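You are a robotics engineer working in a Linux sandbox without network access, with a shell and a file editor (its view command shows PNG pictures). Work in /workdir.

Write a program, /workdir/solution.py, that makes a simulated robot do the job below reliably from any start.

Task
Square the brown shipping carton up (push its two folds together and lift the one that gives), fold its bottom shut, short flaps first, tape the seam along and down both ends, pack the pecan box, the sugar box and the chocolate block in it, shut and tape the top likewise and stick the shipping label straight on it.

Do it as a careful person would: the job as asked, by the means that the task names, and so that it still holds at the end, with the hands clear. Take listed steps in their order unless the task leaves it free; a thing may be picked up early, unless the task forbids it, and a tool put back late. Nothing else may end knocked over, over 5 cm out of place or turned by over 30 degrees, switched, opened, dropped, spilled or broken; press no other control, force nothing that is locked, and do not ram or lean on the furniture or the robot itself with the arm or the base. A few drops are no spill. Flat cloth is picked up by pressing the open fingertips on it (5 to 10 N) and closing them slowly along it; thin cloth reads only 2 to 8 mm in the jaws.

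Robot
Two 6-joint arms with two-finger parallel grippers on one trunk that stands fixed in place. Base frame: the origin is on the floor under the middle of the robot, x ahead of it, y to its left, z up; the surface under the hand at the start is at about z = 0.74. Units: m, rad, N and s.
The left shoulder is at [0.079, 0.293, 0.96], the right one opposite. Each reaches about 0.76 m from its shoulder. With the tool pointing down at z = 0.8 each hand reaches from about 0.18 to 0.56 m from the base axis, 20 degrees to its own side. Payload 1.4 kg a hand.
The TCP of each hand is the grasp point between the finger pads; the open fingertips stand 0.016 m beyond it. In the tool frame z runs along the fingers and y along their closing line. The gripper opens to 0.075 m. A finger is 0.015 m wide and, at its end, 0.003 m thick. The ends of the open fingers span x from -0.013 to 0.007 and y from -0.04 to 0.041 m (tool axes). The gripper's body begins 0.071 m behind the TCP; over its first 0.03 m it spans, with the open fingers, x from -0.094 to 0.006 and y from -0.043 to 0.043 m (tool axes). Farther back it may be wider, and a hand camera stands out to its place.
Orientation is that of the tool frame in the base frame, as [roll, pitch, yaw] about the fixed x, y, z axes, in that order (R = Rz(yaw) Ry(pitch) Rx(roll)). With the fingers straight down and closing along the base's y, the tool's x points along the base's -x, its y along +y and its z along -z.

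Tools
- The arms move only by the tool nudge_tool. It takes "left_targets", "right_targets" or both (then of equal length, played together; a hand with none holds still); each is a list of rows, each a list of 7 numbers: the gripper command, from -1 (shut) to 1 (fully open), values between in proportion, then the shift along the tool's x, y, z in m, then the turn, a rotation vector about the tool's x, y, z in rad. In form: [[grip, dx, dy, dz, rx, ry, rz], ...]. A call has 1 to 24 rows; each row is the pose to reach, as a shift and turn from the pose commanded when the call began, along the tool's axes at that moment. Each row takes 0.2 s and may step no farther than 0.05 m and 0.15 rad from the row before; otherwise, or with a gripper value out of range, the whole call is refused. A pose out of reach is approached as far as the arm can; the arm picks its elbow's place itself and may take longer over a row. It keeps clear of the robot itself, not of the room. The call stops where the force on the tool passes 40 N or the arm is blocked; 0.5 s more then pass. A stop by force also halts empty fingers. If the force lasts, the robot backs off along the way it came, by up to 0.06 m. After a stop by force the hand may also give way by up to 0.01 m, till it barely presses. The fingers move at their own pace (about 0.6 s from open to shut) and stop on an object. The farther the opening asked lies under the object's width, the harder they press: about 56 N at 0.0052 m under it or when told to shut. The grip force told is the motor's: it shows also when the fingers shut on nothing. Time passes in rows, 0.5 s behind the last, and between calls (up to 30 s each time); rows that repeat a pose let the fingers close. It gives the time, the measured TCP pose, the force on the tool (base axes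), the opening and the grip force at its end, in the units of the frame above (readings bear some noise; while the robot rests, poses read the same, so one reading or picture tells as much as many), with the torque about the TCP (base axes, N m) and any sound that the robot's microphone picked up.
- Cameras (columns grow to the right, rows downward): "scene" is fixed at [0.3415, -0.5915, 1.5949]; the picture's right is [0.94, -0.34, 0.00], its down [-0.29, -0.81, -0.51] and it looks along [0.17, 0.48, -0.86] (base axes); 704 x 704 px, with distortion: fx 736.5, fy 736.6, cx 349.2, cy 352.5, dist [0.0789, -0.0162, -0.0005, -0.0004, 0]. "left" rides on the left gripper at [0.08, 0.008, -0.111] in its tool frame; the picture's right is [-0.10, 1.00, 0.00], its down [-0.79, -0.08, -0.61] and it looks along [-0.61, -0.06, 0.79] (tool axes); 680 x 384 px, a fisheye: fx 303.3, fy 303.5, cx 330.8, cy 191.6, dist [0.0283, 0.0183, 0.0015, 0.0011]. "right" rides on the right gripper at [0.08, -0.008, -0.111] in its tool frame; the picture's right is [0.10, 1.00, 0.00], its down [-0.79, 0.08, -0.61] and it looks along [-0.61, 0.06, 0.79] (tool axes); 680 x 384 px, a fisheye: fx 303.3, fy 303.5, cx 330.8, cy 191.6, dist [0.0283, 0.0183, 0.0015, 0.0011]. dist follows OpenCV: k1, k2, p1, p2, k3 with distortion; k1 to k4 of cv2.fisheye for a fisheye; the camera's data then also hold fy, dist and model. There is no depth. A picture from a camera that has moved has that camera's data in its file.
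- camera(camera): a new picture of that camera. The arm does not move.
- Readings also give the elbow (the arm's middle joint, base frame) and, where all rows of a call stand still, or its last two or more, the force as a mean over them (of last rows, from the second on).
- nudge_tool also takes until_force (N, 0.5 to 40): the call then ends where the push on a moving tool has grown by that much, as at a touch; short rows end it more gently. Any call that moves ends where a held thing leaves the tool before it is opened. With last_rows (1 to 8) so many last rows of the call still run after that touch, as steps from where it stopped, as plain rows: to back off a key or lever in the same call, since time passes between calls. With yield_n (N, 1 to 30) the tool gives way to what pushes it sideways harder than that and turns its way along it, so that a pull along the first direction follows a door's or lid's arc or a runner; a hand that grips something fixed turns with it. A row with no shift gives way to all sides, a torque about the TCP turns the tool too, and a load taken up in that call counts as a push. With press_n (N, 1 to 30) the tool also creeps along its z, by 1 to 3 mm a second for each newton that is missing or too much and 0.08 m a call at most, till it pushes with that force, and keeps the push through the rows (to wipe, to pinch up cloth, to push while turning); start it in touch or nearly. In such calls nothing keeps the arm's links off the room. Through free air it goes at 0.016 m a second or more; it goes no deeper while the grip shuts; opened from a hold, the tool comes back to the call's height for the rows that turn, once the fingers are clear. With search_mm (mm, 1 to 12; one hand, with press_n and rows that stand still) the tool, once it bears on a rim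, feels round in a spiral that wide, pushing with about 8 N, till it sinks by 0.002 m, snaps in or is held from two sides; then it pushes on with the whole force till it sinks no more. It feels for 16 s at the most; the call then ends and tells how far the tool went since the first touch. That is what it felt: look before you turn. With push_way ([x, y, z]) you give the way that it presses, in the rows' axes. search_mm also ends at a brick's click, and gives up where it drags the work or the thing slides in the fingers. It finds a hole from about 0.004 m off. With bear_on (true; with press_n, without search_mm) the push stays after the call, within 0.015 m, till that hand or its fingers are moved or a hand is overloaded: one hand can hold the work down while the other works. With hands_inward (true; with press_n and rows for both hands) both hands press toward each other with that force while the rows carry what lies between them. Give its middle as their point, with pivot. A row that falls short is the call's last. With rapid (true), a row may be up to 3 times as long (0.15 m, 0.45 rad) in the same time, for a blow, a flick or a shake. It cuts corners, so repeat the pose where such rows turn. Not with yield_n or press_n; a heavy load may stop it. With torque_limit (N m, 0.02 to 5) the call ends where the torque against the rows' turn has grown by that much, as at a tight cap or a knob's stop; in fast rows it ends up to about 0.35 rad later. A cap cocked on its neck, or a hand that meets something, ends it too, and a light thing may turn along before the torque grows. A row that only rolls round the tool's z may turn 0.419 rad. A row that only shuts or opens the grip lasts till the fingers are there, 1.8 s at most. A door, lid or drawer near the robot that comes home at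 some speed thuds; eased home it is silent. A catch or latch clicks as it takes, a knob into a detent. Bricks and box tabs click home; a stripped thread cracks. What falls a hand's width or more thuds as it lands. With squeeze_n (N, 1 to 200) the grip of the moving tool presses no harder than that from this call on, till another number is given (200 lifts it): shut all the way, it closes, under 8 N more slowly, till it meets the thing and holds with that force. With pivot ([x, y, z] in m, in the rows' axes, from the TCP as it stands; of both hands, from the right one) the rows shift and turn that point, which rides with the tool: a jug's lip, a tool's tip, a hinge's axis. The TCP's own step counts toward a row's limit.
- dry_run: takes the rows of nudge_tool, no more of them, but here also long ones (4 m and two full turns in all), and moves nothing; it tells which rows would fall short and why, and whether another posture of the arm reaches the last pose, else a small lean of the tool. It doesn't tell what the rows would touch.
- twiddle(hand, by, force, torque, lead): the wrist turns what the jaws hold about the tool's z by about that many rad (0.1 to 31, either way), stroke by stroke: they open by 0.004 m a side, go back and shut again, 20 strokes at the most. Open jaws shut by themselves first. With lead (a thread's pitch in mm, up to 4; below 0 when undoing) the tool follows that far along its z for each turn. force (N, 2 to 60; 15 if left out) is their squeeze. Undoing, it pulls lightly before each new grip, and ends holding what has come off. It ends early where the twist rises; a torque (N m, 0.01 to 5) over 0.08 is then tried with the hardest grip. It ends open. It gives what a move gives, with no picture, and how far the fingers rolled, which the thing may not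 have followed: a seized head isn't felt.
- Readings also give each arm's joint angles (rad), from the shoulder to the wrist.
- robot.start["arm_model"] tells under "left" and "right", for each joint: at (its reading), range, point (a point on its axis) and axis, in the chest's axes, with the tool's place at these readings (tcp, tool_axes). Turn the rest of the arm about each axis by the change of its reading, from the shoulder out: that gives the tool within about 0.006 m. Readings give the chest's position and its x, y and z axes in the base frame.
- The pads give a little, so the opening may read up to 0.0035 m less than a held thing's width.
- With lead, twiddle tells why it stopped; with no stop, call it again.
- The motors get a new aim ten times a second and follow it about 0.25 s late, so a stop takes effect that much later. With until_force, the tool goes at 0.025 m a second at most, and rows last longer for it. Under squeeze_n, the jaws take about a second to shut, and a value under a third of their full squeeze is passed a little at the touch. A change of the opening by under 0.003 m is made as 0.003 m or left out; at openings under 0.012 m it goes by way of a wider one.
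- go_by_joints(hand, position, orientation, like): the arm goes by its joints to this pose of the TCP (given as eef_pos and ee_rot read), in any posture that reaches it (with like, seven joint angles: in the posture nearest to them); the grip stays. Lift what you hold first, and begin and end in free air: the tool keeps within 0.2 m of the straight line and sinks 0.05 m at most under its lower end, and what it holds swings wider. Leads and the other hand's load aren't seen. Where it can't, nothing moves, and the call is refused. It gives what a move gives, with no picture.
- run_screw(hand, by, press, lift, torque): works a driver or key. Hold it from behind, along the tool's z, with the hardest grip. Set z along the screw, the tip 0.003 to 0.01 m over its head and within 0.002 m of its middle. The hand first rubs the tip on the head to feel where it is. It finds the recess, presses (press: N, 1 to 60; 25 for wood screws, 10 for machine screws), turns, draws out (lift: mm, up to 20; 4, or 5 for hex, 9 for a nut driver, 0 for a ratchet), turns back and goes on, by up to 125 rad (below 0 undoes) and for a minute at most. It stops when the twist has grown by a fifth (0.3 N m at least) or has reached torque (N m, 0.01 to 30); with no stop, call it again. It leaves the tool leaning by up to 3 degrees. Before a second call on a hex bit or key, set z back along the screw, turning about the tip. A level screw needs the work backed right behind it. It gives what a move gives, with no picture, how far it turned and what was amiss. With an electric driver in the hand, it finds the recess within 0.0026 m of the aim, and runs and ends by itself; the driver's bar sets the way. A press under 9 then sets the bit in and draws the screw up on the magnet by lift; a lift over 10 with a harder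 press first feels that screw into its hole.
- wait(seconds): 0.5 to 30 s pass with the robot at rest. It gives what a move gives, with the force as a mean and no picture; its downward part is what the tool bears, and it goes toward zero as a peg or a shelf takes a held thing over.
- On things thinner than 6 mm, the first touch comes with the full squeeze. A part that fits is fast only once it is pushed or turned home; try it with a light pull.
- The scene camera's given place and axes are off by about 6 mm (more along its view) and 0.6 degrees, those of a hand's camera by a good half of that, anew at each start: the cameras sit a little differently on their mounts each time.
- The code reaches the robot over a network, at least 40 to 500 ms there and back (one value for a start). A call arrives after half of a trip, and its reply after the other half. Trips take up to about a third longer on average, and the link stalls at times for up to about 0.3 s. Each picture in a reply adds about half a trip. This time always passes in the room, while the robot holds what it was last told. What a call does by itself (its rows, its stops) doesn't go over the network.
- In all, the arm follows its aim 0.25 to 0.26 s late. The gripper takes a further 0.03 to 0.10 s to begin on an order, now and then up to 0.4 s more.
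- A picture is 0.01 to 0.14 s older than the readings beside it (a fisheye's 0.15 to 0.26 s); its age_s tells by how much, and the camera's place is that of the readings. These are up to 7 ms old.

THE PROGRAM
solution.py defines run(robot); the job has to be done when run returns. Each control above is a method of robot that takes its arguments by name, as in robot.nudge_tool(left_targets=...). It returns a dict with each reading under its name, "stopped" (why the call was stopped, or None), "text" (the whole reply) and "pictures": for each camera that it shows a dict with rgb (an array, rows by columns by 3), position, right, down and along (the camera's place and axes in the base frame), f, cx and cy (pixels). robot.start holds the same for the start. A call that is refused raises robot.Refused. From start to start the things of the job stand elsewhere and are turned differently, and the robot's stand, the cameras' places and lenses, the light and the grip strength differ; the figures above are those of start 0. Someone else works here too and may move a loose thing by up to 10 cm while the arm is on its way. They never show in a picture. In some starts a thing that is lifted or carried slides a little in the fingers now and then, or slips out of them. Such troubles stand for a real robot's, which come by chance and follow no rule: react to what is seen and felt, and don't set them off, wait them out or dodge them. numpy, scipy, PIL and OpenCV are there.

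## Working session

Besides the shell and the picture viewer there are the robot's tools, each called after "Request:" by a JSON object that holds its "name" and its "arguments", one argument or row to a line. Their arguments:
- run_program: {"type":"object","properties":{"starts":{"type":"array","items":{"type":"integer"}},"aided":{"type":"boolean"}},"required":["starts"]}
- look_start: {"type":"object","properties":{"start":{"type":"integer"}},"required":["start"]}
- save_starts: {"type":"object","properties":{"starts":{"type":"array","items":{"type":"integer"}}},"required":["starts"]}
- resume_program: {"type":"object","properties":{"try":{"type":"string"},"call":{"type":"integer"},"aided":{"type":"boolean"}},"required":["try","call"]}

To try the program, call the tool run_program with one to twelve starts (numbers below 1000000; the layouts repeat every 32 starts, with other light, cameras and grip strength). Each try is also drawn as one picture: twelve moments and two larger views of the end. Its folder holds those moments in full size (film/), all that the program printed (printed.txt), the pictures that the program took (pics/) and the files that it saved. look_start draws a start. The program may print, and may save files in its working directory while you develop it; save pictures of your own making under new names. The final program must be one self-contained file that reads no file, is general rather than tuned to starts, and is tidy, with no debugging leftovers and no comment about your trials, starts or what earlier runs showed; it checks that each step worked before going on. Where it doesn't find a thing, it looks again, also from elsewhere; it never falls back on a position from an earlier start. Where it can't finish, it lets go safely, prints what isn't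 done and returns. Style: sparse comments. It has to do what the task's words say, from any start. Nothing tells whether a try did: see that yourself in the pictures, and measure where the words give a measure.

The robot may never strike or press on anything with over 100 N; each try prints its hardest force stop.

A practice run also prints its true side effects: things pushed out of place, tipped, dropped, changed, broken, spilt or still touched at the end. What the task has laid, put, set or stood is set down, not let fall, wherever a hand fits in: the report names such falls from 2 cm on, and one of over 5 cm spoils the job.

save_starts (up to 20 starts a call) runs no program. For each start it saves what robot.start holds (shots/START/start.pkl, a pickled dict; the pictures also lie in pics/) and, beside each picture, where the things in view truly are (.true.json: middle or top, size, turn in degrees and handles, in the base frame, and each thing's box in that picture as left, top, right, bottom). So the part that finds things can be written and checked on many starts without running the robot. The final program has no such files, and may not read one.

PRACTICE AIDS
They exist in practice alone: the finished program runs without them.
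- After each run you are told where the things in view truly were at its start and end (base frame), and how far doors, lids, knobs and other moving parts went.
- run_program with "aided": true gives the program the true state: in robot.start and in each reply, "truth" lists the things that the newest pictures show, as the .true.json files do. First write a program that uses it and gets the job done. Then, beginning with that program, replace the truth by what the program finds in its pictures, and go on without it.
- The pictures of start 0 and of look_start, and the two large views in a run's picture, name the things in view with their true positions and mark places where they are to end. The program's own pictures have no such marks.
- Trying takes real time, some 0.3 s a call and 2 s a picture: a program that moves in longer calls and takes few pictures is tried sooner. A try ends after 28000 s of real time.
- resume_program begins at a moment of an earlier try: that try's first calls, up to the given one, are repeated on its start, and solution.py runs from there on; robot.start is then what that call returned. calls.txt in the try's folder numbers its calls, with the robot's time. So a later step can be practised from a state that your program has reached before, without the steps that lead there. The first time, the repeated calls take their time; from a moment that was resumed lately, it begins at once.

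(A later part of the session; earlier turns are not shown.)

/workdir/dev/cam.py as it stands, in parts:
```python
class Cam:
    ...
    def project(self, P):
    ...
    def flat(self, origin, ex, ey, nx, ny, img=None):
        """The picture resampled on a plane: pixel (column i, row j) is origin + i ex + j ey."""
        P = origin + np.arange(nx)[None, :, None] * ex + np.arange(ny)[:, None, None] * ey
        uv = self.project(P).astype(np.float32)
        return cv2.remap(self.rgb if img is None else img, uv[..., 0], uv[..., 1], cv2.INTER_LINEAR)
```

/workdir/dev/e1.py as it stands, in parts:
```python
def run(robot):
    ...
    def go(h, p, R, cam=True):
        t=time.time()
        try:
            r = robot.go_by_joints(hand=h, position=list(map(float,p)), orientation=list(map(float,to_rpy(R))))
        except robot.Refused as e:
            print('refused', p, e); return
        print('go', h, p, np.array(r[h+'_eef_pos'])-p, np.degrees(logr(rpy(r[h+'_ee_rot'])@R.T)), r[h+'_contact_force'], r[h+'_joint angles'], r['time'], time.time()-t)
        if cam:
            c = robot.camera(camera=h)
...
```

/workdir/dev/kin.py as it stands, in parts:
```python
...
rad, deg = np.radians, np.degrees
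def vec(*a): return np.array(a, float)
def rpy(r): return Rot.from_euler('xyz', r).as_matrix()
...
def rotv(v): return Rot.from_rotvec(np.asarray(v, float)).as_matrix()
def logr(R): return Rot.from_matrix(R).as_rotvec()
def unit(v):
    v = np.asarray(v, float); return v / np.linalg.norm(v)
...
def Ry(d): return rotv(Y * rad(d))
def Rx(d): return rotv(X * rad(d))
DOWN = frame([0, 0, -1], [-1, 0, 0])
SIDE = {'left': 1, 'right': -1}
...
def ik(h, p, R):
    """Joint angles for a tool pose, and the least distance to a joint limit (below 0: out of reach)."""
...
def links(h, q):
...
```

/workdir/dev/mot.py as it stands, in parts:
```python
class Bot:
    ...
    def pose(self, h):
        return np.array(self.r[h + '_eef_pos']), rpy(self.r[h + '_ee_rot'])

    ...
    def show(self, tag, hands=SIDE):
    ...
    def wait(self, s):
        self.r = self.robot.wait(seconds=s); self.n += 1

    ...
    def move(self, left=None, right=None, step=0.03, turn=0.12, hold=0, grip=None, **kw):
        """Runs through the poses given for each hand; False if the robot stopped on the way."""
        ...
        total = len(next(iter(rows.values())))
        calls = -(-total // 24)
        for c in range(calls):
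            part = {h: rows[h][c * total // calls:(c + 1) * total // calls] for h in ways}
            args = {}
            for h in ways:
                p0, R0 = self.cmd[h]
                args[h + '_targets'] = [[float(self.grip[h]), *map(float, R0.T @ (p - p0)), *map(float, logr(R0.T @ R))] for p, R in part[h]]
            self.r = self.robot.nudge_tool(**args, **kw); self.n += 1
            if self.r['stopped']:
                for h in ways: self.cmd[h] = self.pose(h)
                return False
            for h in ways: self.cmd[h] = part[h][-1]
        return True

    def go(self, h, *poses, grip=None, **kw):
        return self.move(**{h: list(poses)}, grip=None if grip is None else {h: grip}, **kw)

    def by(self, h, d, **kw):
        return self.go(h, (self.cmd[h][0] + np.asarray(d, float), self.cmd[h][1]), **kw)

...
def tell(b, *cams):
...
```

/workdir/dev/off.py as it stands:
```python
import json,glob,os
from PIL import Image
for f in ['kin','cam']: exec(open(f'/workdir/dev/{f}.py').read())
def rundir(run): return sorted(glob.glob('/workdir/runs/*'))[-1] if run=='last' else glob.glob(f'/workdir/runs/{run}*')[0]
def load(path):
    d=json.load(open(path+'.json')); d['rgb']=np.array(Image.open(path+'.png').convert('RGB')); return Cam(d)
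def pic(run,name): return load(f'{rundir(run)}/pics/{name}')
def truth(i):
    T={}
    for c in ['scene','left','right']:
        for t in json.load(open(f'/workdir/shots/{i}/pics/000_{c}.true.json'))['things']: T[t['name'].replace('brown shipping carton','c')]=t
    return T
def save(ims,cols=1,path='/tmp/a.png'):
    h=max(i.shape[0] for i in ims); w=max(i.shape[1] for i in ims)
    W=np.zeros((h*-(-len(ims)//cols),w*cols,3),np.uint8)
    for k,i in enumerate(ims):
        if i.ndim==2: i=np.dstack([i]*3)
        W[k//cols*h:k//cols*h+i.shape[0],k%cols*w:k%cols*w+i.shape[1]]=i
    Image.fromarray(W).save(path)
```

View /tmp/a.png

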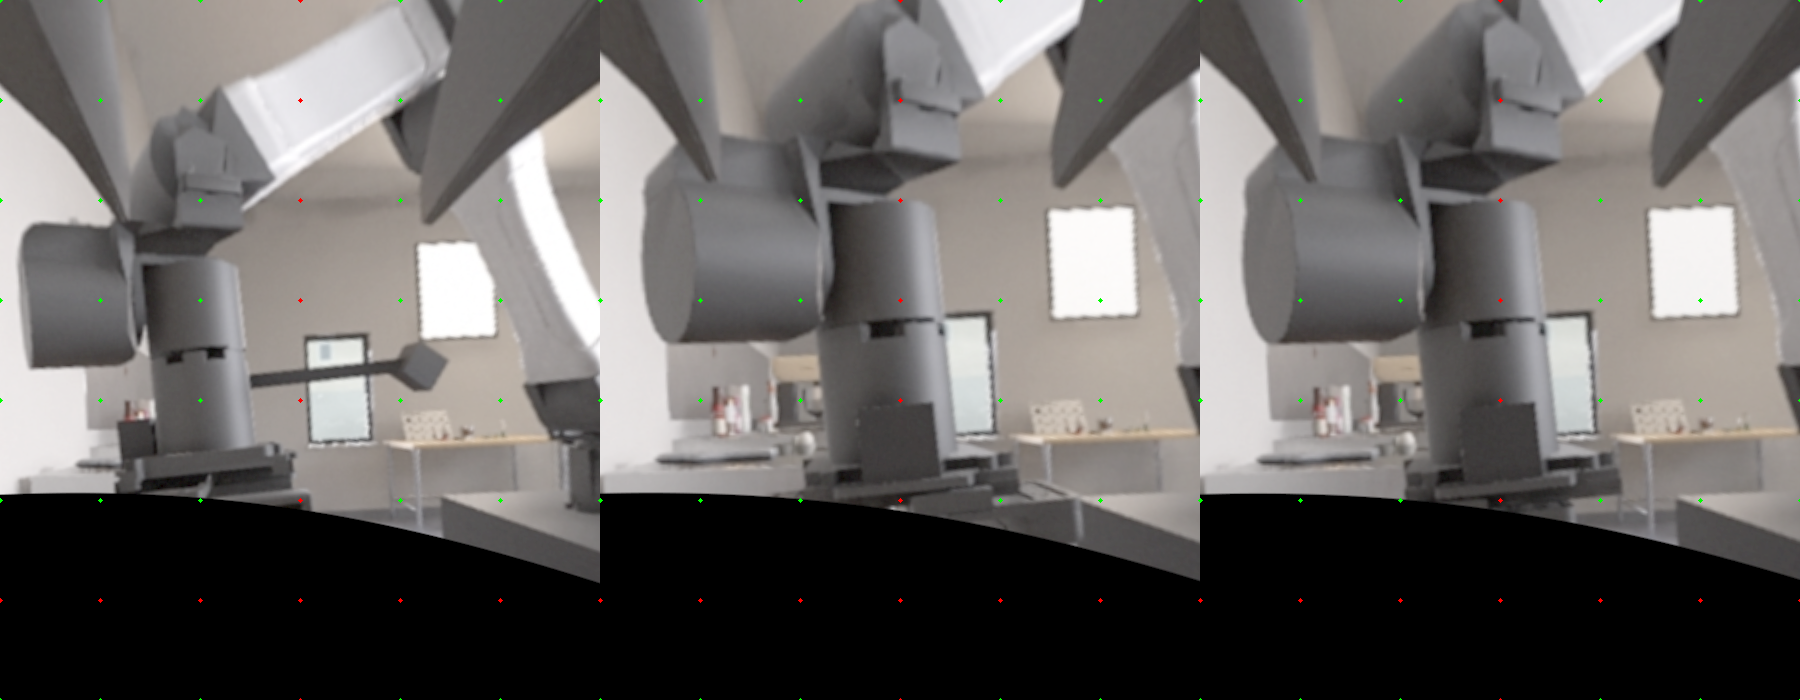

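```bash
cd /workdir; cat > /tmp/t.py <<'EOF'
exec(open('/workdir/dev/off.py').read())
log=pickle.load(open('/workdir/runs/007_start27/log.pkl','rb'))
ims=[]
for k,(h,p,r) in enumerate(log[:24]):
    c=Cam(p); im=c.rgb.copy()
    x0,x1=0.425-0.1355,0.425+0.1355
    for a,b in [((x0,0.21,.746),(x1,0.21,.746)),((x1,0.21,.746),(x1,0.05,.752)),((x1,0.05,.752),(x1,-0.17,.752)),((x1,-0.17,.752),(x0,-0.17,.752)),((x0,-0.17,.752),(x0,0.21,.748)),((x0,0.05,.752),(x1,0.05,.752))]:
        for u in c.project(np.linspace(a,b,30)): cv2.circle(im,tuple(map(int,u+.5)),1,(0,255,0),-1)
    if k in (0,3,5,8,12,15,17,20): ims.append(im)
save(ims,2)
d=pickle.load(open('/workdir/shots/5/start.pkl','rb'))
out=[]
for i,h in [(5,'left'),(4,'left'),(25,'left')]:
    d=pickle.load(open(f'/workdir/shots/{i}/start.pkl','rb'))
    if i==5: h='right'
    c=Cam(d['pictures']['scene']); t=np.array(d[h+'_eef_pos']); R=rpy(d[h+'_ee_rot']); s=0.0005
    if i==25: h='right'; t=np.array(d[h+'_eef_pos']); R=rpy(d[h+'_ee_rot'])
    o=t-0.15*R[:,0]-0.15*R[:,2]+R[:,1]*0.04*np.sign(c.p[1])
    im=c.flat(o,R[:,0]*s,R[:,2]*s,450,384); im=np.clip((im/255.)**0.55*255,0,255).astype(np.uint8)
    for a in range(0,601,100):
        for j in range(0,701,100): cv2.circle(im,(a,j),2,(255,0,0) if a==300 or j==300 else (0,255,0),-1)
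    out.append(im)
A=np.array(Image.open('/tmp/a.png')); B=np.zeros((384,1360,3),np.uint8); B[:,:1350]=np.hstack(out)
Image.fromarray(np.vstack([A,B])).resize((1088,1536)).save('/tmp/a.png')
EOF
python3 /tmp/t.py
```

```text
(no output)
```

View /tmp/a.png

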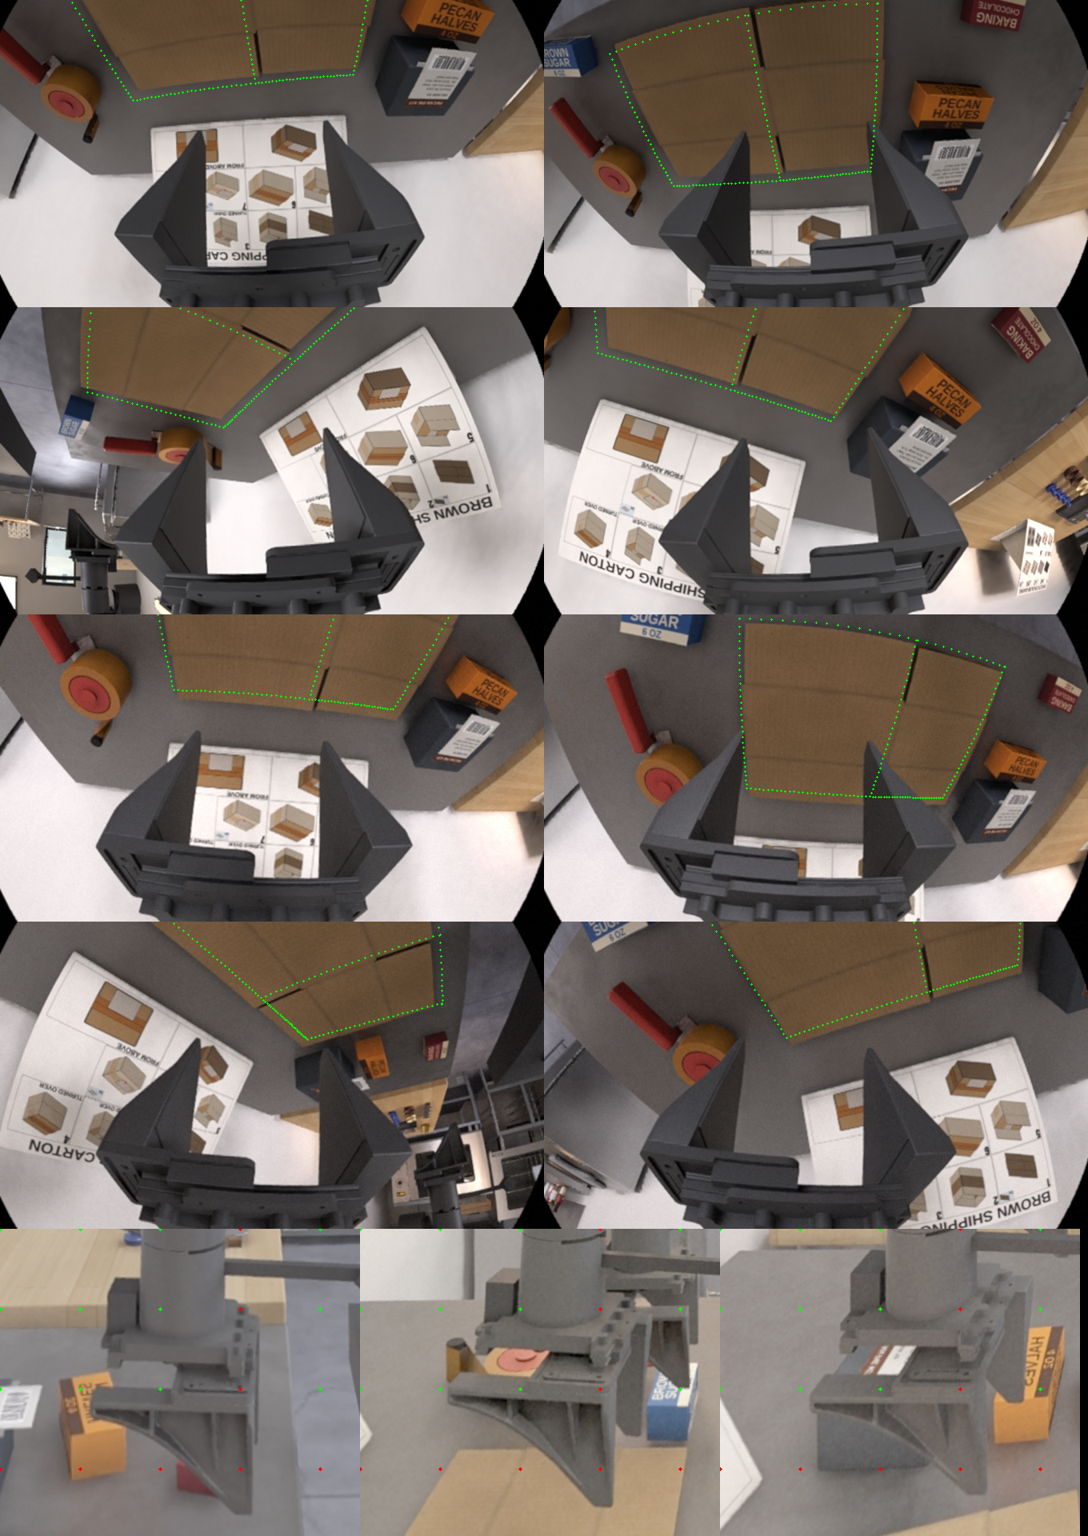

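```bash
cd /workdir; cat > /tmp/t.py <<'EOF'
exec(open('/workdir/dev/off.py').read())
from scipy.optimize import least_squares
from scipy.ndimage import map_coordinates
log=pickle.load(open('/workdir/runs/007_start27/log.pkl','rb'))
x0,x1=0.425-0.1355,0.425+0.1355
E=[((x1,0.20,.745),(x1,0.06,.751)),((x1,0.04,.752),(x1,-0.16,.752)),((x1-.01,-0.167,.752),(x1-0.07,-0.167,.752)),((x0+.07,-0.167,.752),(x0+0.01,-0.167,.752)),((x0,-0.16,.752),(x0,0.04,.752)),((x0,0.06,.751),(x0,0.2,.745)),((x0+.01,0.207,.745),(x0+.07,0.207,.745)),((x1-.07,0.207,.745),(x1-.01,0.207,.745)),((x1-.09,-0.171,.752),(x0+.09,-0.171,.752)),((x0+.09,0.211,.745),(x1-.09,0.211,.745))]
P=np.vstack([np.linspace(a,b,12) for a,b in E]); D=np.vstack([np.tile(unit(np.subtract(b,a)),(12,1)) for a,b in E])
def fk(h,q):
    s=SIDE[h]; az=-s*q[0]; sh,el,j4,w=links(h,q)
    R=rotv(Z*az)@rotv(Y*(q[1]+q[2]+q[3]))@rotv(X*s*(np.pi/2-q[4]))@rotv(Z*-s*q[5])
    return w+0.1663*R[:,2]+0.044*R[:,0],R
obs=[]
for k,(h,p,r) in enumerate(log[:24]):
    c=Cam(p); f=c.rgb.astype(float); g=cv2.GaussianBlur((f[...,0]-f[...,2])/(f.sum(2)+30),(0,0),0.8)
    uv=c.project(P); t=c.project(P+D*1e-3)-uv; n=np.c_[-t[:,1],t[:,0]]; n/=np.linalg.norm(n,axis=1)[:,None]
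    S=np.arange(-16,16.1,0.25); Q=uv[:,None]+S[None,:,None]*n[:,None]
    v=map_coordinates(g,[Q[...,1],Q[...,0]],order=1,cval=np.nan); d=np.abs(v[:,4:]-v[:,:-4]); ok=~np.isnan(d).any(1)
    d=np.nan_to_num(d); j=d.argmax(1); ok&=d.max(1)>0.025
    m=uv+S[j+2][:,None]*n
    q=np.array(r[h+'_joint angles'])[[0,1,3,4,5,6]]
    obs.append((h,c,P[ok],m[ok],n[ok],q,np.array(r[h+'_eef_pos']),rpy(r[h+'_ee_rot'])))
print(fk(h,q)[0]-obs[-1][6],logr(fk(h,q)[1]@obs[-1][7].T))
import copy
def res(x,h,mode):
    out=[]
    for hh,c,Pk,m,n,q,t,R in obs:
        if hh!=h: continue
        t0,R0=fk(h,q); t1,R1=fk(h,q+x[:6]*(mode&1))
        cp=R.T@(c.p-t)+x[6:9]*(mode>>1); cR=rotv(x[9:12]*(mode>>1))@R.T@c.R
        c2=copy.copy(c); Rt=R1@R0.T@R; c2.p=t+t1-t0+Rt@cp; c2.R=Rt@cR
        out.append(((c2.project(Pk)-m)*n).sum(1))
    return out
for h in SIDE:
  for mode in (0,1,2,3):
    s=least_squares(lambda x:np.r_[np.concatenate(res(x,h,mode)),x[:6]/0.03,x[6:9]/0.002,x[9:]/0.005],np.zeros(12),loss='soft_l1')
    print(h,mode,'dq',deg(s.x[:6]).round(2),'cam',(s.x[6:9]*1000).round(1),deg(s.x[9:]).round(2),'med',np.array([np.median(np.abs(a)) for a in res(s.x,h,mode) if len(a)]).round(1))
  for q in [obs[0 if h=='left' else 12][5]]:
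    a,b=fk(h,q),fk(h,q+s.x[:6]); print('  tcp err',(b[0]-a[0])*1000,deg(logr(b[1]@a[1].T)))
EOF
python3 /tmp/t.py
```

```text
[-0.0001 -0.0002 -0.0001] [-0.0003  0.0007 -0.0006]
left 0 dq [0. 0. 0. 0. 0. 0.] cam [0. 0. 0.] [0. 0. 0.] med [ 9.8 14.1 10.   9.6  7.4 10.2  8.3  9.5  9.2  7.8 10.3]
left 1 dq [ 0.09 -0.13  0.18 -2.01 -0.26 -0.04] cam [0. 0. 0.] [0. 0. 0.] med [0.9 2.5 0.6 1.4 1.1 0.6 1.5 0.8 1.5 1.1 1. ]
left 2 dq [0. 0. 0. 0. 0. 0.] cam [-9.2 -0.1 -1.1] [ 1.29 -0.3   0.45] med [2.  3.5 1.4 2.1 0.9 9.  2.1 8.2 4.8 2.5 2.1]
left 3 dq [ 0.33  0.65 -0.39 -2.15 -0.08  0.16] cam [ 3.8  1.  -4.7] [-0.05 -0.32 -0.04] med [0.5 1.7 0.6 0.6 0.6 0.6 0.5 0.9 0.6 0.8 0.6]
  tcp err [ 7.436  -8.3393 -1.2763] [-1.157  -1.5256 -0.2067]
right 0 dq [0. 0. 0. 0. 0. 0.] cam [0. 0. 0.] [0. 0. 0.] med [13.  15.5 13.   5.   7.9 10.3 10.  10.5  9.2 10.3 12.9]
right 1 dq [-0.69  1.58 -1.19  2.05 -0.89 -0.11] cam [0. 0. 0.] [0. 0. 0.] med [0.8 1.5 0.7 1.9 0.7 1.5 5.2 2.  1.7 2.1 0.7]
right 2 dq [0. 0. 0. 0. 0. 0.] cam [ 1.2 -1.1  1.5] [0.71 1.93 0.09] med [ 2.2  6.7  2.4  1.6  0.6  6.1 19.3  6.7  3.1  0.6  2. ]
right 3 dq [-1.18  1.97 -1.88  2.88 -0.85 -0.2 ] cam [-0.6  6.7 -0.5] [ 0.12 -0.02 -0.2 ] med [0.7 0.2 0.8 0.7 2.1 0.6 2.  0.8 1.4 3.1 0.6]
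  tcp err [ 0.0278 -8.6098 -7.1184] [-1.2332  2.8519 -0.7687]
```

```bash
cd /workdir; cat > dev/e3.py <<'EOF'
def run(robot):
    b = Bot(robot)
    cx, yl = 0.415, 0.21
    RL = Rx(-5)@Ry(-20)@DOWN; RR = Rx(20)@Ry(-20)@DOWN
    tip = lambda p, R: (p - 0.016*R[:,2], R)
    b.move(left=[tip(vec(cx,yl+0.022,0.86),RL), tip(vec(cx,yl+0.022,0.76),RL)], right=[tip(vec(cx,yl-0.38-0.012,0.86),RR), tip(vec(cx,yl-0.38-0.012,0.76),RR)], grip={'left':-1,'right':-1})
    for i in range(2):
        b.move(**{h:(b.cmd[h][0]-0.011*Z,b.cmd[h][1]) for h in SIDE},hold=2); b.show('dn')
    b.by('left',vec(0,-0.012,0))
    z0=b.pose('right')[0][2]+0.016*RR[2,2]; print('z0',z0)
    y0=yl-0.22
    b.go('right',tip(vec(cx,y0-0.16+0.025,z0),RR),step=0.008); b.show('push'); tell(b,'right')
    for th in [15,30,60]:
        r=0.14
        b.go('right',*[tip(vec(cx,y0-r*np.cos(rad(t)),z0+r*np.sin(rad(t))),RR) for t in (th-10,th)],step=0.015); b.show('arc%d'%th,['right']); tell(b,'scene')
    b.go('left',tip(vec(cx,yl+0.01,0.745),Rx(-25)@Ry(-25)@DOWN))
    for th in [90,100]:
        b.go('right',*[tip(vec(cx,y0-r*np.cos(rad(t)),z0+r*np.sin(rad(t))),RR) for t in (th-10,th)],step=0.015); b.show('arc%d'%th); tell(b,'scene')
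    b.by('right',vec(0,-0.08,0),step=0.01); b.show('back',['right']); tell(b,'scene','right')
    b.wait(3); tell(b,'scene')
EOF
cat dev/kin.py dev/mot.py dev/e3.py > solution.py
```

```text
(no output)
```

Request:
{"name": "run_program", "arguments": {
  "starts": [27],
  "aided": true
}}

```text
start 27: the program ran to its end; ended at 25 s after 22 calls; force stops 0; side effects: kit carton right is still touched; kit carton left is still touched; picture: runs/008_start27/film.png
truly, at the start (base frame, m): brown shipping carton middle [0.425, 0.1, 0.742], turned -90.0 degrees; pecan box middle [0.436, 0.316, 0.762], turned 87.0 degrees; brown shipping carton inside top [0.375, 0.1, 0.823], turned -90.0 degrees; sugar box middle [0.275, -0.273, 0.762], turned 75.0 degrees; chocolate block middle [0.29, 0.36, 0.753], turned -92.0 degrees; shipping label middle [0.518, 0.31, 0.815], turned -90.0 degrees; brown shipping carton back bottom flap middle [0.329, -0.06, 0.751], turned to 0.0 degrees (shut 90.0, open 0.0); brown shipping carton right bottom flap middle [0.333, -0.09, 0.745], turned to -0.0 degrees (shut 90.0, open 0.0); brown shipping carton left bottom flap middle [0.333, 0.13, 0.748], turned to 0.0 degrees (shut 90.0, open 0.0); brown shipping carton back wall middle [0.425, -0.06, 0.751], turned to 178.0 degrees (shut 90.0, open 0.0); brown shipping carton front bottom flap middle [0.329, 0.1, 0.742], turned to 0.0 degrees (shut 90.0, open 0.0); brown shipping carton left wall middle [0.425, 0.13, 0.748], turned to 2.0 degrees (shut 90.0, open 0.0); label feeder middle [0.544, 0.31, 0.777], turned -90.0 degrees; brown shipping carton right wall middle [0.425, -0.09, 0.745], turned to 2.0 degrees (shut 90.0, open 0.0); brown shipping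 carton left top flap middle [0.517, 0.13, 0.748], turned to 0.0 degrees (shut 90.0, open 0.0); brown shipping carton back top flap middle [0.521, -0.06, 0.751], turned to 0.0 degrees (shut 90.0, open 0.0)
truly, at the end (base frame, m): brown shipping carton middle [0.429, 0.149, 0.777], turned -92.0 degrees; pecan box middle [0.441, 0.339, 0.762], turned 82.0 degrees; brown shipping carton inside top [0.381, 0.176, 0.855], turned -92.0 degrees; sugar box middle [0.275, -0.273, 0.762], turned 75.0 degrees; chocolate block middle [0.29, 0.36, 0.753], turned -92.0 degrees; shipping label middle [0.518, 0.31, 0.815], turned -90.0 degrees; brown shipping carton left wall middle [0.43, 0.179, 0.774], turned to 2.0 degrees (shut 90.0, open 0.0); brown shipping carton right wall middle [0.425, -0.03, 0.842], turned to 2.0 degrees (shut 90.0, open 0.0); brown shipping carton left bottom flap middle [0.338, 0.182, 0.774], turned to 0.0 degrees (shut 90.0, open 0.0); brown shipping carton right bottom flap middle [0.332, -0.028, 0.842], turned to -0.0 degrees (shut 90.0, open 0.0); brown shipping carton back wall middle [0.425, 0.0, 0.838], turned to 178.0 degrees (shut 90.0, open 0.0); brown shipping carton front bottom flap middle [0.333, 0.151, 0.777], turned to 0.0 degrees (shut 90.0, open 0.0); brown shipping carton left top flap middle [0.523, 0.177, 0.774], turned to 0.0 degrees (shut 90.0, open 0.0); brown shipping carton right top flap middle [0.517, -0.033, 0.842], turned to -0.0 degrees (shut 90.0, open 0.0); brown shipping carton back bottom flap middle [0.329, 0.003, 0.838], turned to 0.0 degrees (shut 90.0, open 0.0); label feeder middle [0.544, 0.31, 0.777], turned -90.0 degrees
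truly, parts that move: brown shipping carton back bottom flap turns from 90 (shut) to 0 (open) degrees: 0 at the start, 0 to 0 on the way, 0 at the end; brown shipping carton right bottom flap turns from 90 (shut) to 0 (open) degrees: -0 at the start, -0 to -0 on the way, -0 at the end; brown shipping carton left bottom flap turns from 90 (shut) to 0 (open) degrees: 0 at the start, 0 to 0 on the way, 0 at the end; brown shipping carton back wall turns from 90 (shut) to 0 (open) degrees: 178 at the start, 178 to 178 on the way, 178 at the end; brown shipping carton front bottom flap turns from 90 (shut) to 0 (open) degrees: 0 at the start, 0 to 0 on the way, 0 at the end; brown shipping carton left wall turns from 90 (shut) to 0 (open) degrees: 2 at the start, 2 to 2 on the way, 2 at the end; brown shipping carton right wall turns from 90 (shut) to 0 (open) degrees: 2 at the start, 2 to 2 on the way, 2 at the end; brown shipping carton left top flap turns from 90 (shut) to 0 (open) degrees: 0 at the start, 0 to 0 on the way, 0 at the end
#2 dn t=4 | l p[0.409 0.234 0.767] e[0 1 3] a[ 0.1 -0.   0. ] F[-0.  0.  0.] w0.0000 | r p[ 0.41  -0.187  0.764] e[1 0 1] a[-0.2 -0.1 -0.2] F[-0.  0.  1.] w0.0000
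#3 dn t=6 | l p[0.41  0.234 0.755] e[1 1 2] a[ 0.1 -0.2  0.2] F[-0. -0.  1.] w0.0000 | r p[ 0.41  -0.186  0.759] e[1 1 7] a[ 0.2 -0.1 -0. ] F[-2. -2.  6.] w0.0000
z0 0.7448716444550482
#5 push t=8 | l p[0.408 0.223 0.754] e[-2  2  1] a[ 0.3  0.1 -0.1] F[-0.  1. -0.] w0.0000 | r p[ 0.405 -0.161  0.76 ] e[ -5 -11   1] a[-2.6  0.9 -0.6] F[-2. -4.  4.] w0.0000
   T: lw=2 rw=2 lbf=0 rbf=-0 bw=178 fbf=0 rtf=-0 ltf=0 bbf=0 btf=0 c [0.426, 0.108, 0.742] y-91.0 t0 c inside [0.377, 0.109, 0.823] y-91.0 tNone
#7 arc15 t=10 | r p[ 0.407 -0.16   0.789] e[ -3 -10  -6] a[-1.9  0.7 -0.6] F[ 1. -1. -2.] w0.0000
   T: lw=2 rw=2 lbf=0 rbf=-0 bw=178 fbf=0 ltf=0 rtf=-0 bbf=0 ftf=0 c [0.427, 0.109, 0.75] y-91.0 t4 c inside [0.377, 0.115, 0.831] y-91.0 tNone
#9 arc30 t=11 | r p[ 0.407 -0.153  0.821] e[ -3 -17  -8] a[-3.   0.7 -1. ] F[ 0. -3. -1.] w0.0000
   T: lw=2 rw=2 lbf=0 rbf=-0 bw=178 fbf=0 ltf=0 rtf=-0 bbf=0 ftf=0 c [0.427, 0.112, 0.759] y-91.0 t9 c inside [0.378, 0.125, 0.84] y-91.0 tNone
#11 arc60 t=13 | r p[ 0.41  -0.121  0.867] e[  1 -36 -13] a[-7.2  0.6 -2.7] F[ 0. -6.  2.] w0.0000
   T: lw=2 rw=2 lbf=0 rbf=-0 bw=178 fbf=0 ltf=0 rtf=-0 bbf=0 c [0.431, 0.132, 0.772] y-91.0 t16 c inside [0.381, 0.155, 0.85] y-91.0 tNone
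#14 arc90 t=17 | l p[0.411 0.258 0.752] e[ 2 32 -6] a[6.8 0.3 3.7] F[-2.  9.  2.] w0.0000 | r p[ 0.404 -0.094  0.884] e[ -6 -79 -15] a[-16.5   2.2  -4.3] F[ -3. -15.   4.] w0.0000
   T: lw=2 rw=2 lbf=0 rbf=-0 bw=178 fbf=0 rtf=-0 ltf=0 bbf=0 c [0.429, 0.149, 0.777] y-92.0 t19 c inside [0.38, 0.176, 0.854] y-92.0 tNone
#16 arc100 t=18 | l p[0.411 0.258 0.752] e[ 3 32 -7] a[6.9 0.2 3.8] F[-1.  9.  3.] w0.0000 | r p[ 0.402 -0.092  0.879] e[  -8 -101  -17] a[-21.1   3.1  -4.6] F[ -3. -18.   5.] w0.0000
   T: lw=2 rw=2 lbf=0 rbf=-0 bw=178 fbf=0 rtf=-0 bbf=0 ltf=0 c [0.428, 0.149, 0.775] y-92.0 t18 c inside [0.38, 0.176, 0.853] y-92.0 tNone
#18 back t=21 | r p[ 0.405 -0.1    0.886] e[ -5 -29 -11] a[-6.8  1.9 -2.2] F[-1. -6.  1.] w0.0000
   T: lw=2 rw=2 lbf=0 rbf=-0 bw=178 fbf=0 ltf=0 rtf=-0 bbf=0 c [0.429, 0.149, 0.777] y-92.0 t19 c inside [0.381, 0.177, 0.855] y-92.0 tNone
   T: lw=2 rw=2 lbf=0 rbf=-0 bw=178 fbf=0 ltf=0 rtf=-0 bbf=0 c [0.429, 0.149, 0.777] y-92.0 t19 c inside [0.381, 0.176, 0.855] y-92.0 tNone
```

```bash
cd /workdir; cat > dev/e3.py <<'EOF'
def run(robot):
    b = Bot(robot)
    cx, yl = 0.415, 0.21
    RL = Rx(0)@Ry(-20)@DOWN; RR = Rx(25)@Ry(-20)@DOWN
    tip = lambda p, R: (p - 0.016*R[:,2], R)
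    b.move(left=[tip(vec(cx,yl+0.022,0.86),RL), tip(vec(cx,yl+0.022,0.736),RL)], right=[tip(vec(cx,yl-0.38-0.012,0.86),RR), tip(vec(cx,yl-0.38-0.012,0.742),RR)], grip={'left':-1,'right':-1})
    b.by('left',vec(0,-0.017,0))
    b.go('right',tip(vec(cx,yl-0.38+0.02,0.745),RR),step=0.008)
    RR = Rx(45)@Ry(-20)@DOWN
    b.go('right',tip(vec(cx,yl-0.38+0.025,0.80),RR),step=0.008); b.show('lift'); tell(b,'right')
    for i in range(9):
        b.move(**{h:(b.cmd[h][0],Rx(-SIDE[h]*2.5)@b.cmd[h][1]) for h in ()},left=(b.cmd['left'][0]-0.008*Y,Rx(-1.5)@b.cmd['left'][1]),right=(b.cmd['right'][0]+0.008*Y,Rx(1.5)@b.cmd['right'][1])); b.show('sq'); tell(b,'left')
        if any(10<t.get('now',0)<170 for n,t in b.truth.items() if 'wall' in n): break
    tell(b,'scene','right')
EOF
cat dev/kin.py dev/mot.py dev/e3.py > solution.py
```

```text
(no output)
```

Request:
{"name": "run_program", "arguments": {
  "starts": [27],
  "aided": true
}}

```text
start 27: the program ran to its end; ended at 19 s after 25 calls; force stops 0; side effects: kit carton left is still touched; kit carton right is still touched; picture: runs/009_start27/film.png
truly, at the start (base frame, m): brown shipping carton middle [0.425, 0.1, 0.742], turned -90.0 degrees; pecan box middle [0.436, 0.316, 0.762], turned 87.0 degrees; brown shipping carton inside top [0.375, 0.1, 0.823], turned -90.0 degrees; sugar box middle [0.275, -0.273, 0.762], turned 75.0 degrees; chocolate block middle [0.29, 0.36, 0.753], turned -92.0 degrees; shipping label middle [0.518, 0.31, 0.815], turned -90.0 degrees; brown shipping carton back bottom flap middle [0.329, -0.06, 0.751], turned to 0.0 degrees (shut 90.0, open 0.0); brown shipping carton right bottom flap middle [0.333, -0.09, 0.745], turned to -0.0 degrees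 (shut 90.0, open 0.0); brown shipping carton left bottom flap middle [0.333, 0.13, 0.748], turned to 0.0 degrees (shut 90.0, open 0.0); brown shipping carton back wall middle [0.425, -0.06, 0.751], turned to 178.0 degrees (shut 90.0, open 0.0); brown shipping carton front bottom flap middle [0.329, 0.1, 0.742], turned to 0.0 degrees (shut 90.0, open 0.0); brown shipping carton left wall middle [0.425, 0.13, 0.748], turned to 2.0 degrees (shut 90.0, open 0.0); label feeder middle [0.544, 0.31, 0.777], turned -90.0 degrees; brown shipping carton right wall middle [0.425, -0.09, 0.745], turned to 2.0 degrees (shut 90.0, open 0.0); brown shipping carton left top flap middle [0.517, 0.13, 0.748], turned to 0.0 degrees (shut 90.0, open 0.0); brown shipping carton back top flap middle [0.521, -0.06, 0.751], turned to 0.0 degrees (shut 90.0, open 0.0)
truly, at the end (base frame, m): brown shipping carton middle [0.445, 0.116, 0.754], turned -80.0 degrees; pecan box middle [0.436, 0.316, 0.762], turned 87.0 degrees; brown shipping carton inside top [0.394, 0.116, 0.835], turned -80.0 degrees; sugar box middle [0.275, -0.273, 0.762], turned 75.0 degrees; chocolate block middle [0.29, 0.36, 0.753], turned -92.0 degrees; shipping label middle [0.518, 0.31, 0.815], turned -90.0 degrees; brown shipping carton left wall middle [0.439, 0.146, 0.757], turned to 2.0 degrees (shut 90.0, open 0.0); brown shipping carton right wall middle [0.477, -0.07, 0.778], turned to 2.0 degrees (shut 90.0, open 0.0); brown shipping carton left bottom flap middle [0.348, 0.13, 0.757], turned to 0.0 degrees (shut 90.0, open 0.0); brown shipping carton right bottom flap middle [0.386, -0.086, 0.778], turned to -0.0 degrees (shut 90.0, open 0.0); brown shipping carton back wall middle [0.472, -0.04, 0.782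], turned to 178.0 degrees (shut 90.0, open 0.0); brown shipping carton left top flap middle [0.53, 0.162, 0.757], turned to 0.0 degrees (shut 90.0, open 0.0); brown shipping carton front bottom flap middle [0.35, 0.099, 0.754], turned to 0.0 degrees (shut 90.0, open 0.0); brown shipping carton back bottom flap middle [0.377, -0.056, 0.782], turned to 0.0 degrees (shut 90.0, open 0.0); brown shipping carton right top flap middle [0.568, -0.054, 0.778], turned to -0.0 degrees (shut 90.0, open 0.0); red tape gun middle [0.489, -0.316, 0.769], turned 10.0 degrees
truly, parts that move: brown shipping carton back bottom flap turns from 90 (shut) to 0 (open) degrees: 0 at the start, 0 to 0 on the way, 0 at the end; brown shipping carton right bottom flap turns from 90 (shut) to 0 (open) degrees: -0 at the start, -0 to -0 on the way, -0 at the end; brown shipping carton left bottom flap turns from 90 (shut) to 0 (open) degrees: 0 at the start, 0 to 0 on the way, 0 at the end; brown shipping carton back wall turns from 90 (shut) to 0 (open) degrees: 178 at the start, 178 to 178 on the way, 178 at the end; brown shipping carton front bottom flap turns from 90 (shut) to 0 (open) degrees: 0 at the start, 0 to 0 on the way, 0 at the end; brown shipping carton left wall turns from 90 (shut) to 0 (open) degrees: 2 at the start, 2 to 2 on the way, 2 at the end; brown shipping carton right wall turns from 90 (shut) to 0 (open) degrees: 2 at the start, 2 to 2 on the way, 2 at the end; brown shipping carton left top flap turns from 90 (shut) to 0 (open) degrees: 0 at the start, 0 to 0 on the way, 0 at the end
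0 rbf=-0 bw=178 ltf=0 fbf=0 rtf=-0 bbf=0 ftf=0 c [0.43, 0.111, 0.756] y-88.0 t7 c inside [0.38, 0.119, 0.837] y-88.0 tNone
#10 sq t=11 | l p[0.41  0.222 0.752] e[ 0 31  1] a[ 6.5 -0.1  1.7] F[-0.  8.  4.] w0.0000 | r p[ 0.427 -0.16   0.803] e[ 17 -28  -8] a[-5.1 -2.5 -4.4] F[ 0. -8.  1.] w0.0000
   T: lw=2 rw=2 lbf=0 rbf=-0 bw=178 ltf=0 fbf=0 rtf=-0 bbf=0 ftf=0 c [0.431, 0.111, 0.755] y-87.0 t7 c inside [0.381, 0.119, 0.836] y-87.0 tNone
#12 sq t=12 | l p[0.41  0.222 0.752] e[ 0 39  1] a[ 8.3 -0.1  2.2] F[-1.  8.  4.] w0.0000 | r p[ 0.433 -0.158  0.804] e[ 23 -35  -7] a[-5.9 -3.2 -5.8] F[  1. -11.   1.] w0.0000
   T: lw=2 rw=2 lbf=0 rbf=-0 bw=178 ltf=0 fbf=0 rtf=-0 bbf=0 ftf=0 c [0.433, 0.112, 0.755] y-86.0 t7 c inside [0.383, 0.119, 0.836] y-86.0 tNone
#14 sq t=14 | l p[0.41  0.222 0.753] e[ 0 47  2] a[9.7 0.1 2.5] F[ 0. 12.  4.] w0.0000 | r p[ 0.44  -0.157  0.8  ] e[ 30 -41 -10] a[-7.5 -4.  -7.6] F[  2. -13.   0.] w0.0000
   T: lw=2 rw=2 lbf=0 rbf=-0 bw=178 ltf=0 fbf=0 rtf=-0 bbf=0 ftf=0 c [0.435, 0.113, 0.754] y-85.0 t6 c inside [0.385, 0.118, 0.835] y-85.0 tNone
#16 sq t=15 | l p[0.409 0.222 0.752] e[ 0 55  1] a[11.6  0.2  3.3] F[-2. 11.  6.] w0.0000 | r p[ 0.446 -0.155  0.801] e[ 37 -47 -10] a[-8.3 -4.7 -9.2] F[  0. -14.   2.] w0.0000
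   T: lw=2 rw=2 lbf=0 rbf=-0 bw=178 ltf=0 fbf=0 rtf=-0 bbf=0 ftf=0 c [0.438, 0.114, 0.754] y-84.0 t7 c inside [0.387, 0.117, 0.835] y-84.0 tNone
#18 sq t=16 | l p[0.409 0.221 0.752] e[ 0 62  1] a[13.   0.2  3.5] F[-2. 14.  8.] w0.0000 | r p[ 0.453 -0.153  0.8  ] e[ 44 -53 -11] a[ -9.4  -5.6 -11.1] F[  2. -16.   2.] w0.0000
   T: lw=2 rw=2 lbf=0 rbf=-0 bw=178 ltf=0 fbf=0 rtf=-0 bbf=0 c [0.44, 0.114, 0.754] y-83.0 t6 c inside [0.389, 0.117, 0.835] y-83.0 tNone
#20 sq t=17 | l p[0.409 0.221 0.752] e[ 0 70  1] a[14.6  0.3  4.1] F[-2. 14. 11.] w0.0000 | r p[ 0.461 -0.151  0.8  ] e[ 51 -59 -10] a[ -9.7  -6.6 -12.7] F[  1. -19.   2.] w0.0000
   T: lw=2 rw=2 lbf=0 rbf=-0 bw=178 ltf=0 fbf=0 bbf=0 rtf=-0 c [0.442, 0.115, 0.754] y-81.0 t6 c inside [0.392, 0.116, 0.835] y-81.0 tNone
#22 sq t=18 | l p[0.41  0.22  0.752] e[ 0 77  1] a[16.8  0.2  5.2] F[-2. 16. 11.] w0.0000 | r p[ 0.469 -0.148  0.802] e[ 59 -64  -9] a[-10.2  -7.6 -14.6] F[  3. -18.   2.] w0.0000
   T: lw=2 rw=2 lbf=0 rbf=-0 bw=178 ltf=0 fbf=0 bbf=0 rtf=-0 c [0.445, 0.116, 0.754] y-80.0 t6 c inside [0.394, 0.116, 0.835] y-80.0 tNone
   T: lw=2 rw=2 lbf=0 rbf=-0 bw=178 ltf=0 fbf=0 bbf=0 rtf=-0 c [0.445, 0.116, 0.754] y-80.0 t6 c inside [0.394, 0.116, 0.835] y-80.0 tNone
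```

```bash
cd /workdir; cat >> dev/kin.py <<'EOF'

STIFF = vec(80, 80, 80, 40, 10, 10)

def fk(h, q):
    s = SIDE[h]
    R = rotv(Z * -s * q[0]) @ rotv(Y * (q[1] + q[2] + q[3])) @ rotv(X * s * (np.pi / 2 - q[4])) @ rotv(Z * -s * q[5])
    return links(h, q)[3] + 0.1663 * R[:, 2] + 0.044 * R[:, 0], R

def axes(h, q):
    s = SIDE[h]
    sh, el, j4, w = links(h, q)
    A = rotv(Z * -s * q[0]); B = A @ rotv(Y * (q[1] + q[2] + q[3]))
    z = B @ rotv(X * s * (np.pi / 2 - q[4])) @ Z
    return np.array([vec(0.06, 0.3 * s, 0.96), sh, el, j4, w, w]), np.array([-s * Z, A @ Y, A @ Y, A @ Y, -s * B @ X, -s * z])

def torques(h, q, point, force):
    P, A = axes(h, q)
    return np.einsum('ij,ij->i', A, np.cross(point - P, force))

def loaded(h, p, R, *loads):
    """The pose to command so that the soft arm rests at (p, R) while it exerts these (point, force) loads."""
    q = ik(h, p, R)[0]
    return fk(h, q + sum(torques(h, q, a, f) for a, f in loads) / STIFF)
EOF
python3 - <<'EOF'
import re
s=open('/workdir/dev/mot.py').read()
s=s.replace("            self.r = self.robot.nudge_tool(**args, **kw); self.n += 1\n","            self.r = self.robot.nudge_tool(**args, **kw); self.n += 1\n            LOG.append(({h: part[h][-1] if h in part else self.cmd[h] for h in SIDE}, {k: v for k, v in self.r.items() if k not in ('pictures', 'truth', 'text')}))\n")
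s="\nLOG = []\n"+s
open('/workdir/dev/mot.py','w').write(s)
EOF
cat > dev/e3.py <<'EOF'
def run(robot):
    b = Bot(robot)
    cx, yl = 0.415, 0.21
    def P(h,p,tilt,F=(0,0,0)):
        R=Rx(-SIDE[h]*tilt)@Ry(-20)@DOWN
        return loaded(h,p-0.016*R[:,2],R,(p,vec(*F)))
    b.move(left=[P('left',vec(cx,yl+0.022,z),25) for z in (0.86,0.736)], right=[P('right',vec(cx,yl-0.392,z),25) for z in (0.86,0.742)], grip={'left':-1,'right':-1})
    b.move(left=P('left',vec(cx,yl+0.012,0.738),25,(0,-3,-2)),right=P('right',vec(cx,yl-0.372,0.745),25,(0,3,0)),step=0.008); b.show('a')
    b.move(left=P('left',vec(cx,yl+0.012,0.738),25,(0,-12,-2)),right=P('right',vec(cx,yl-0.372,0.745),25,(0,12,0)),step=0.008); b.show('b')
    for t in (25,21,18,15,12,9,6,3):
        b.move(left=P('left',vec(cx,yl+0.012,0.738),t,(0,-12,-2)),right=P('right',vec(cx,yl-0.372,0.762),t,(0,12,1)),step=0.008); b.show('sq%d'%t); tell(b,'left')
        if any(10<t.get('now',0)<170 for n,t in b.truth.items() if 'wall' in n): break
    tell(b,'scene','right')
    pickle.dump(LOG,open('log.pkl','wb'))
EOF
cat dev/kin.py dev/mot.py dev/e3.py > solution.py
```

```text
(no output)
```

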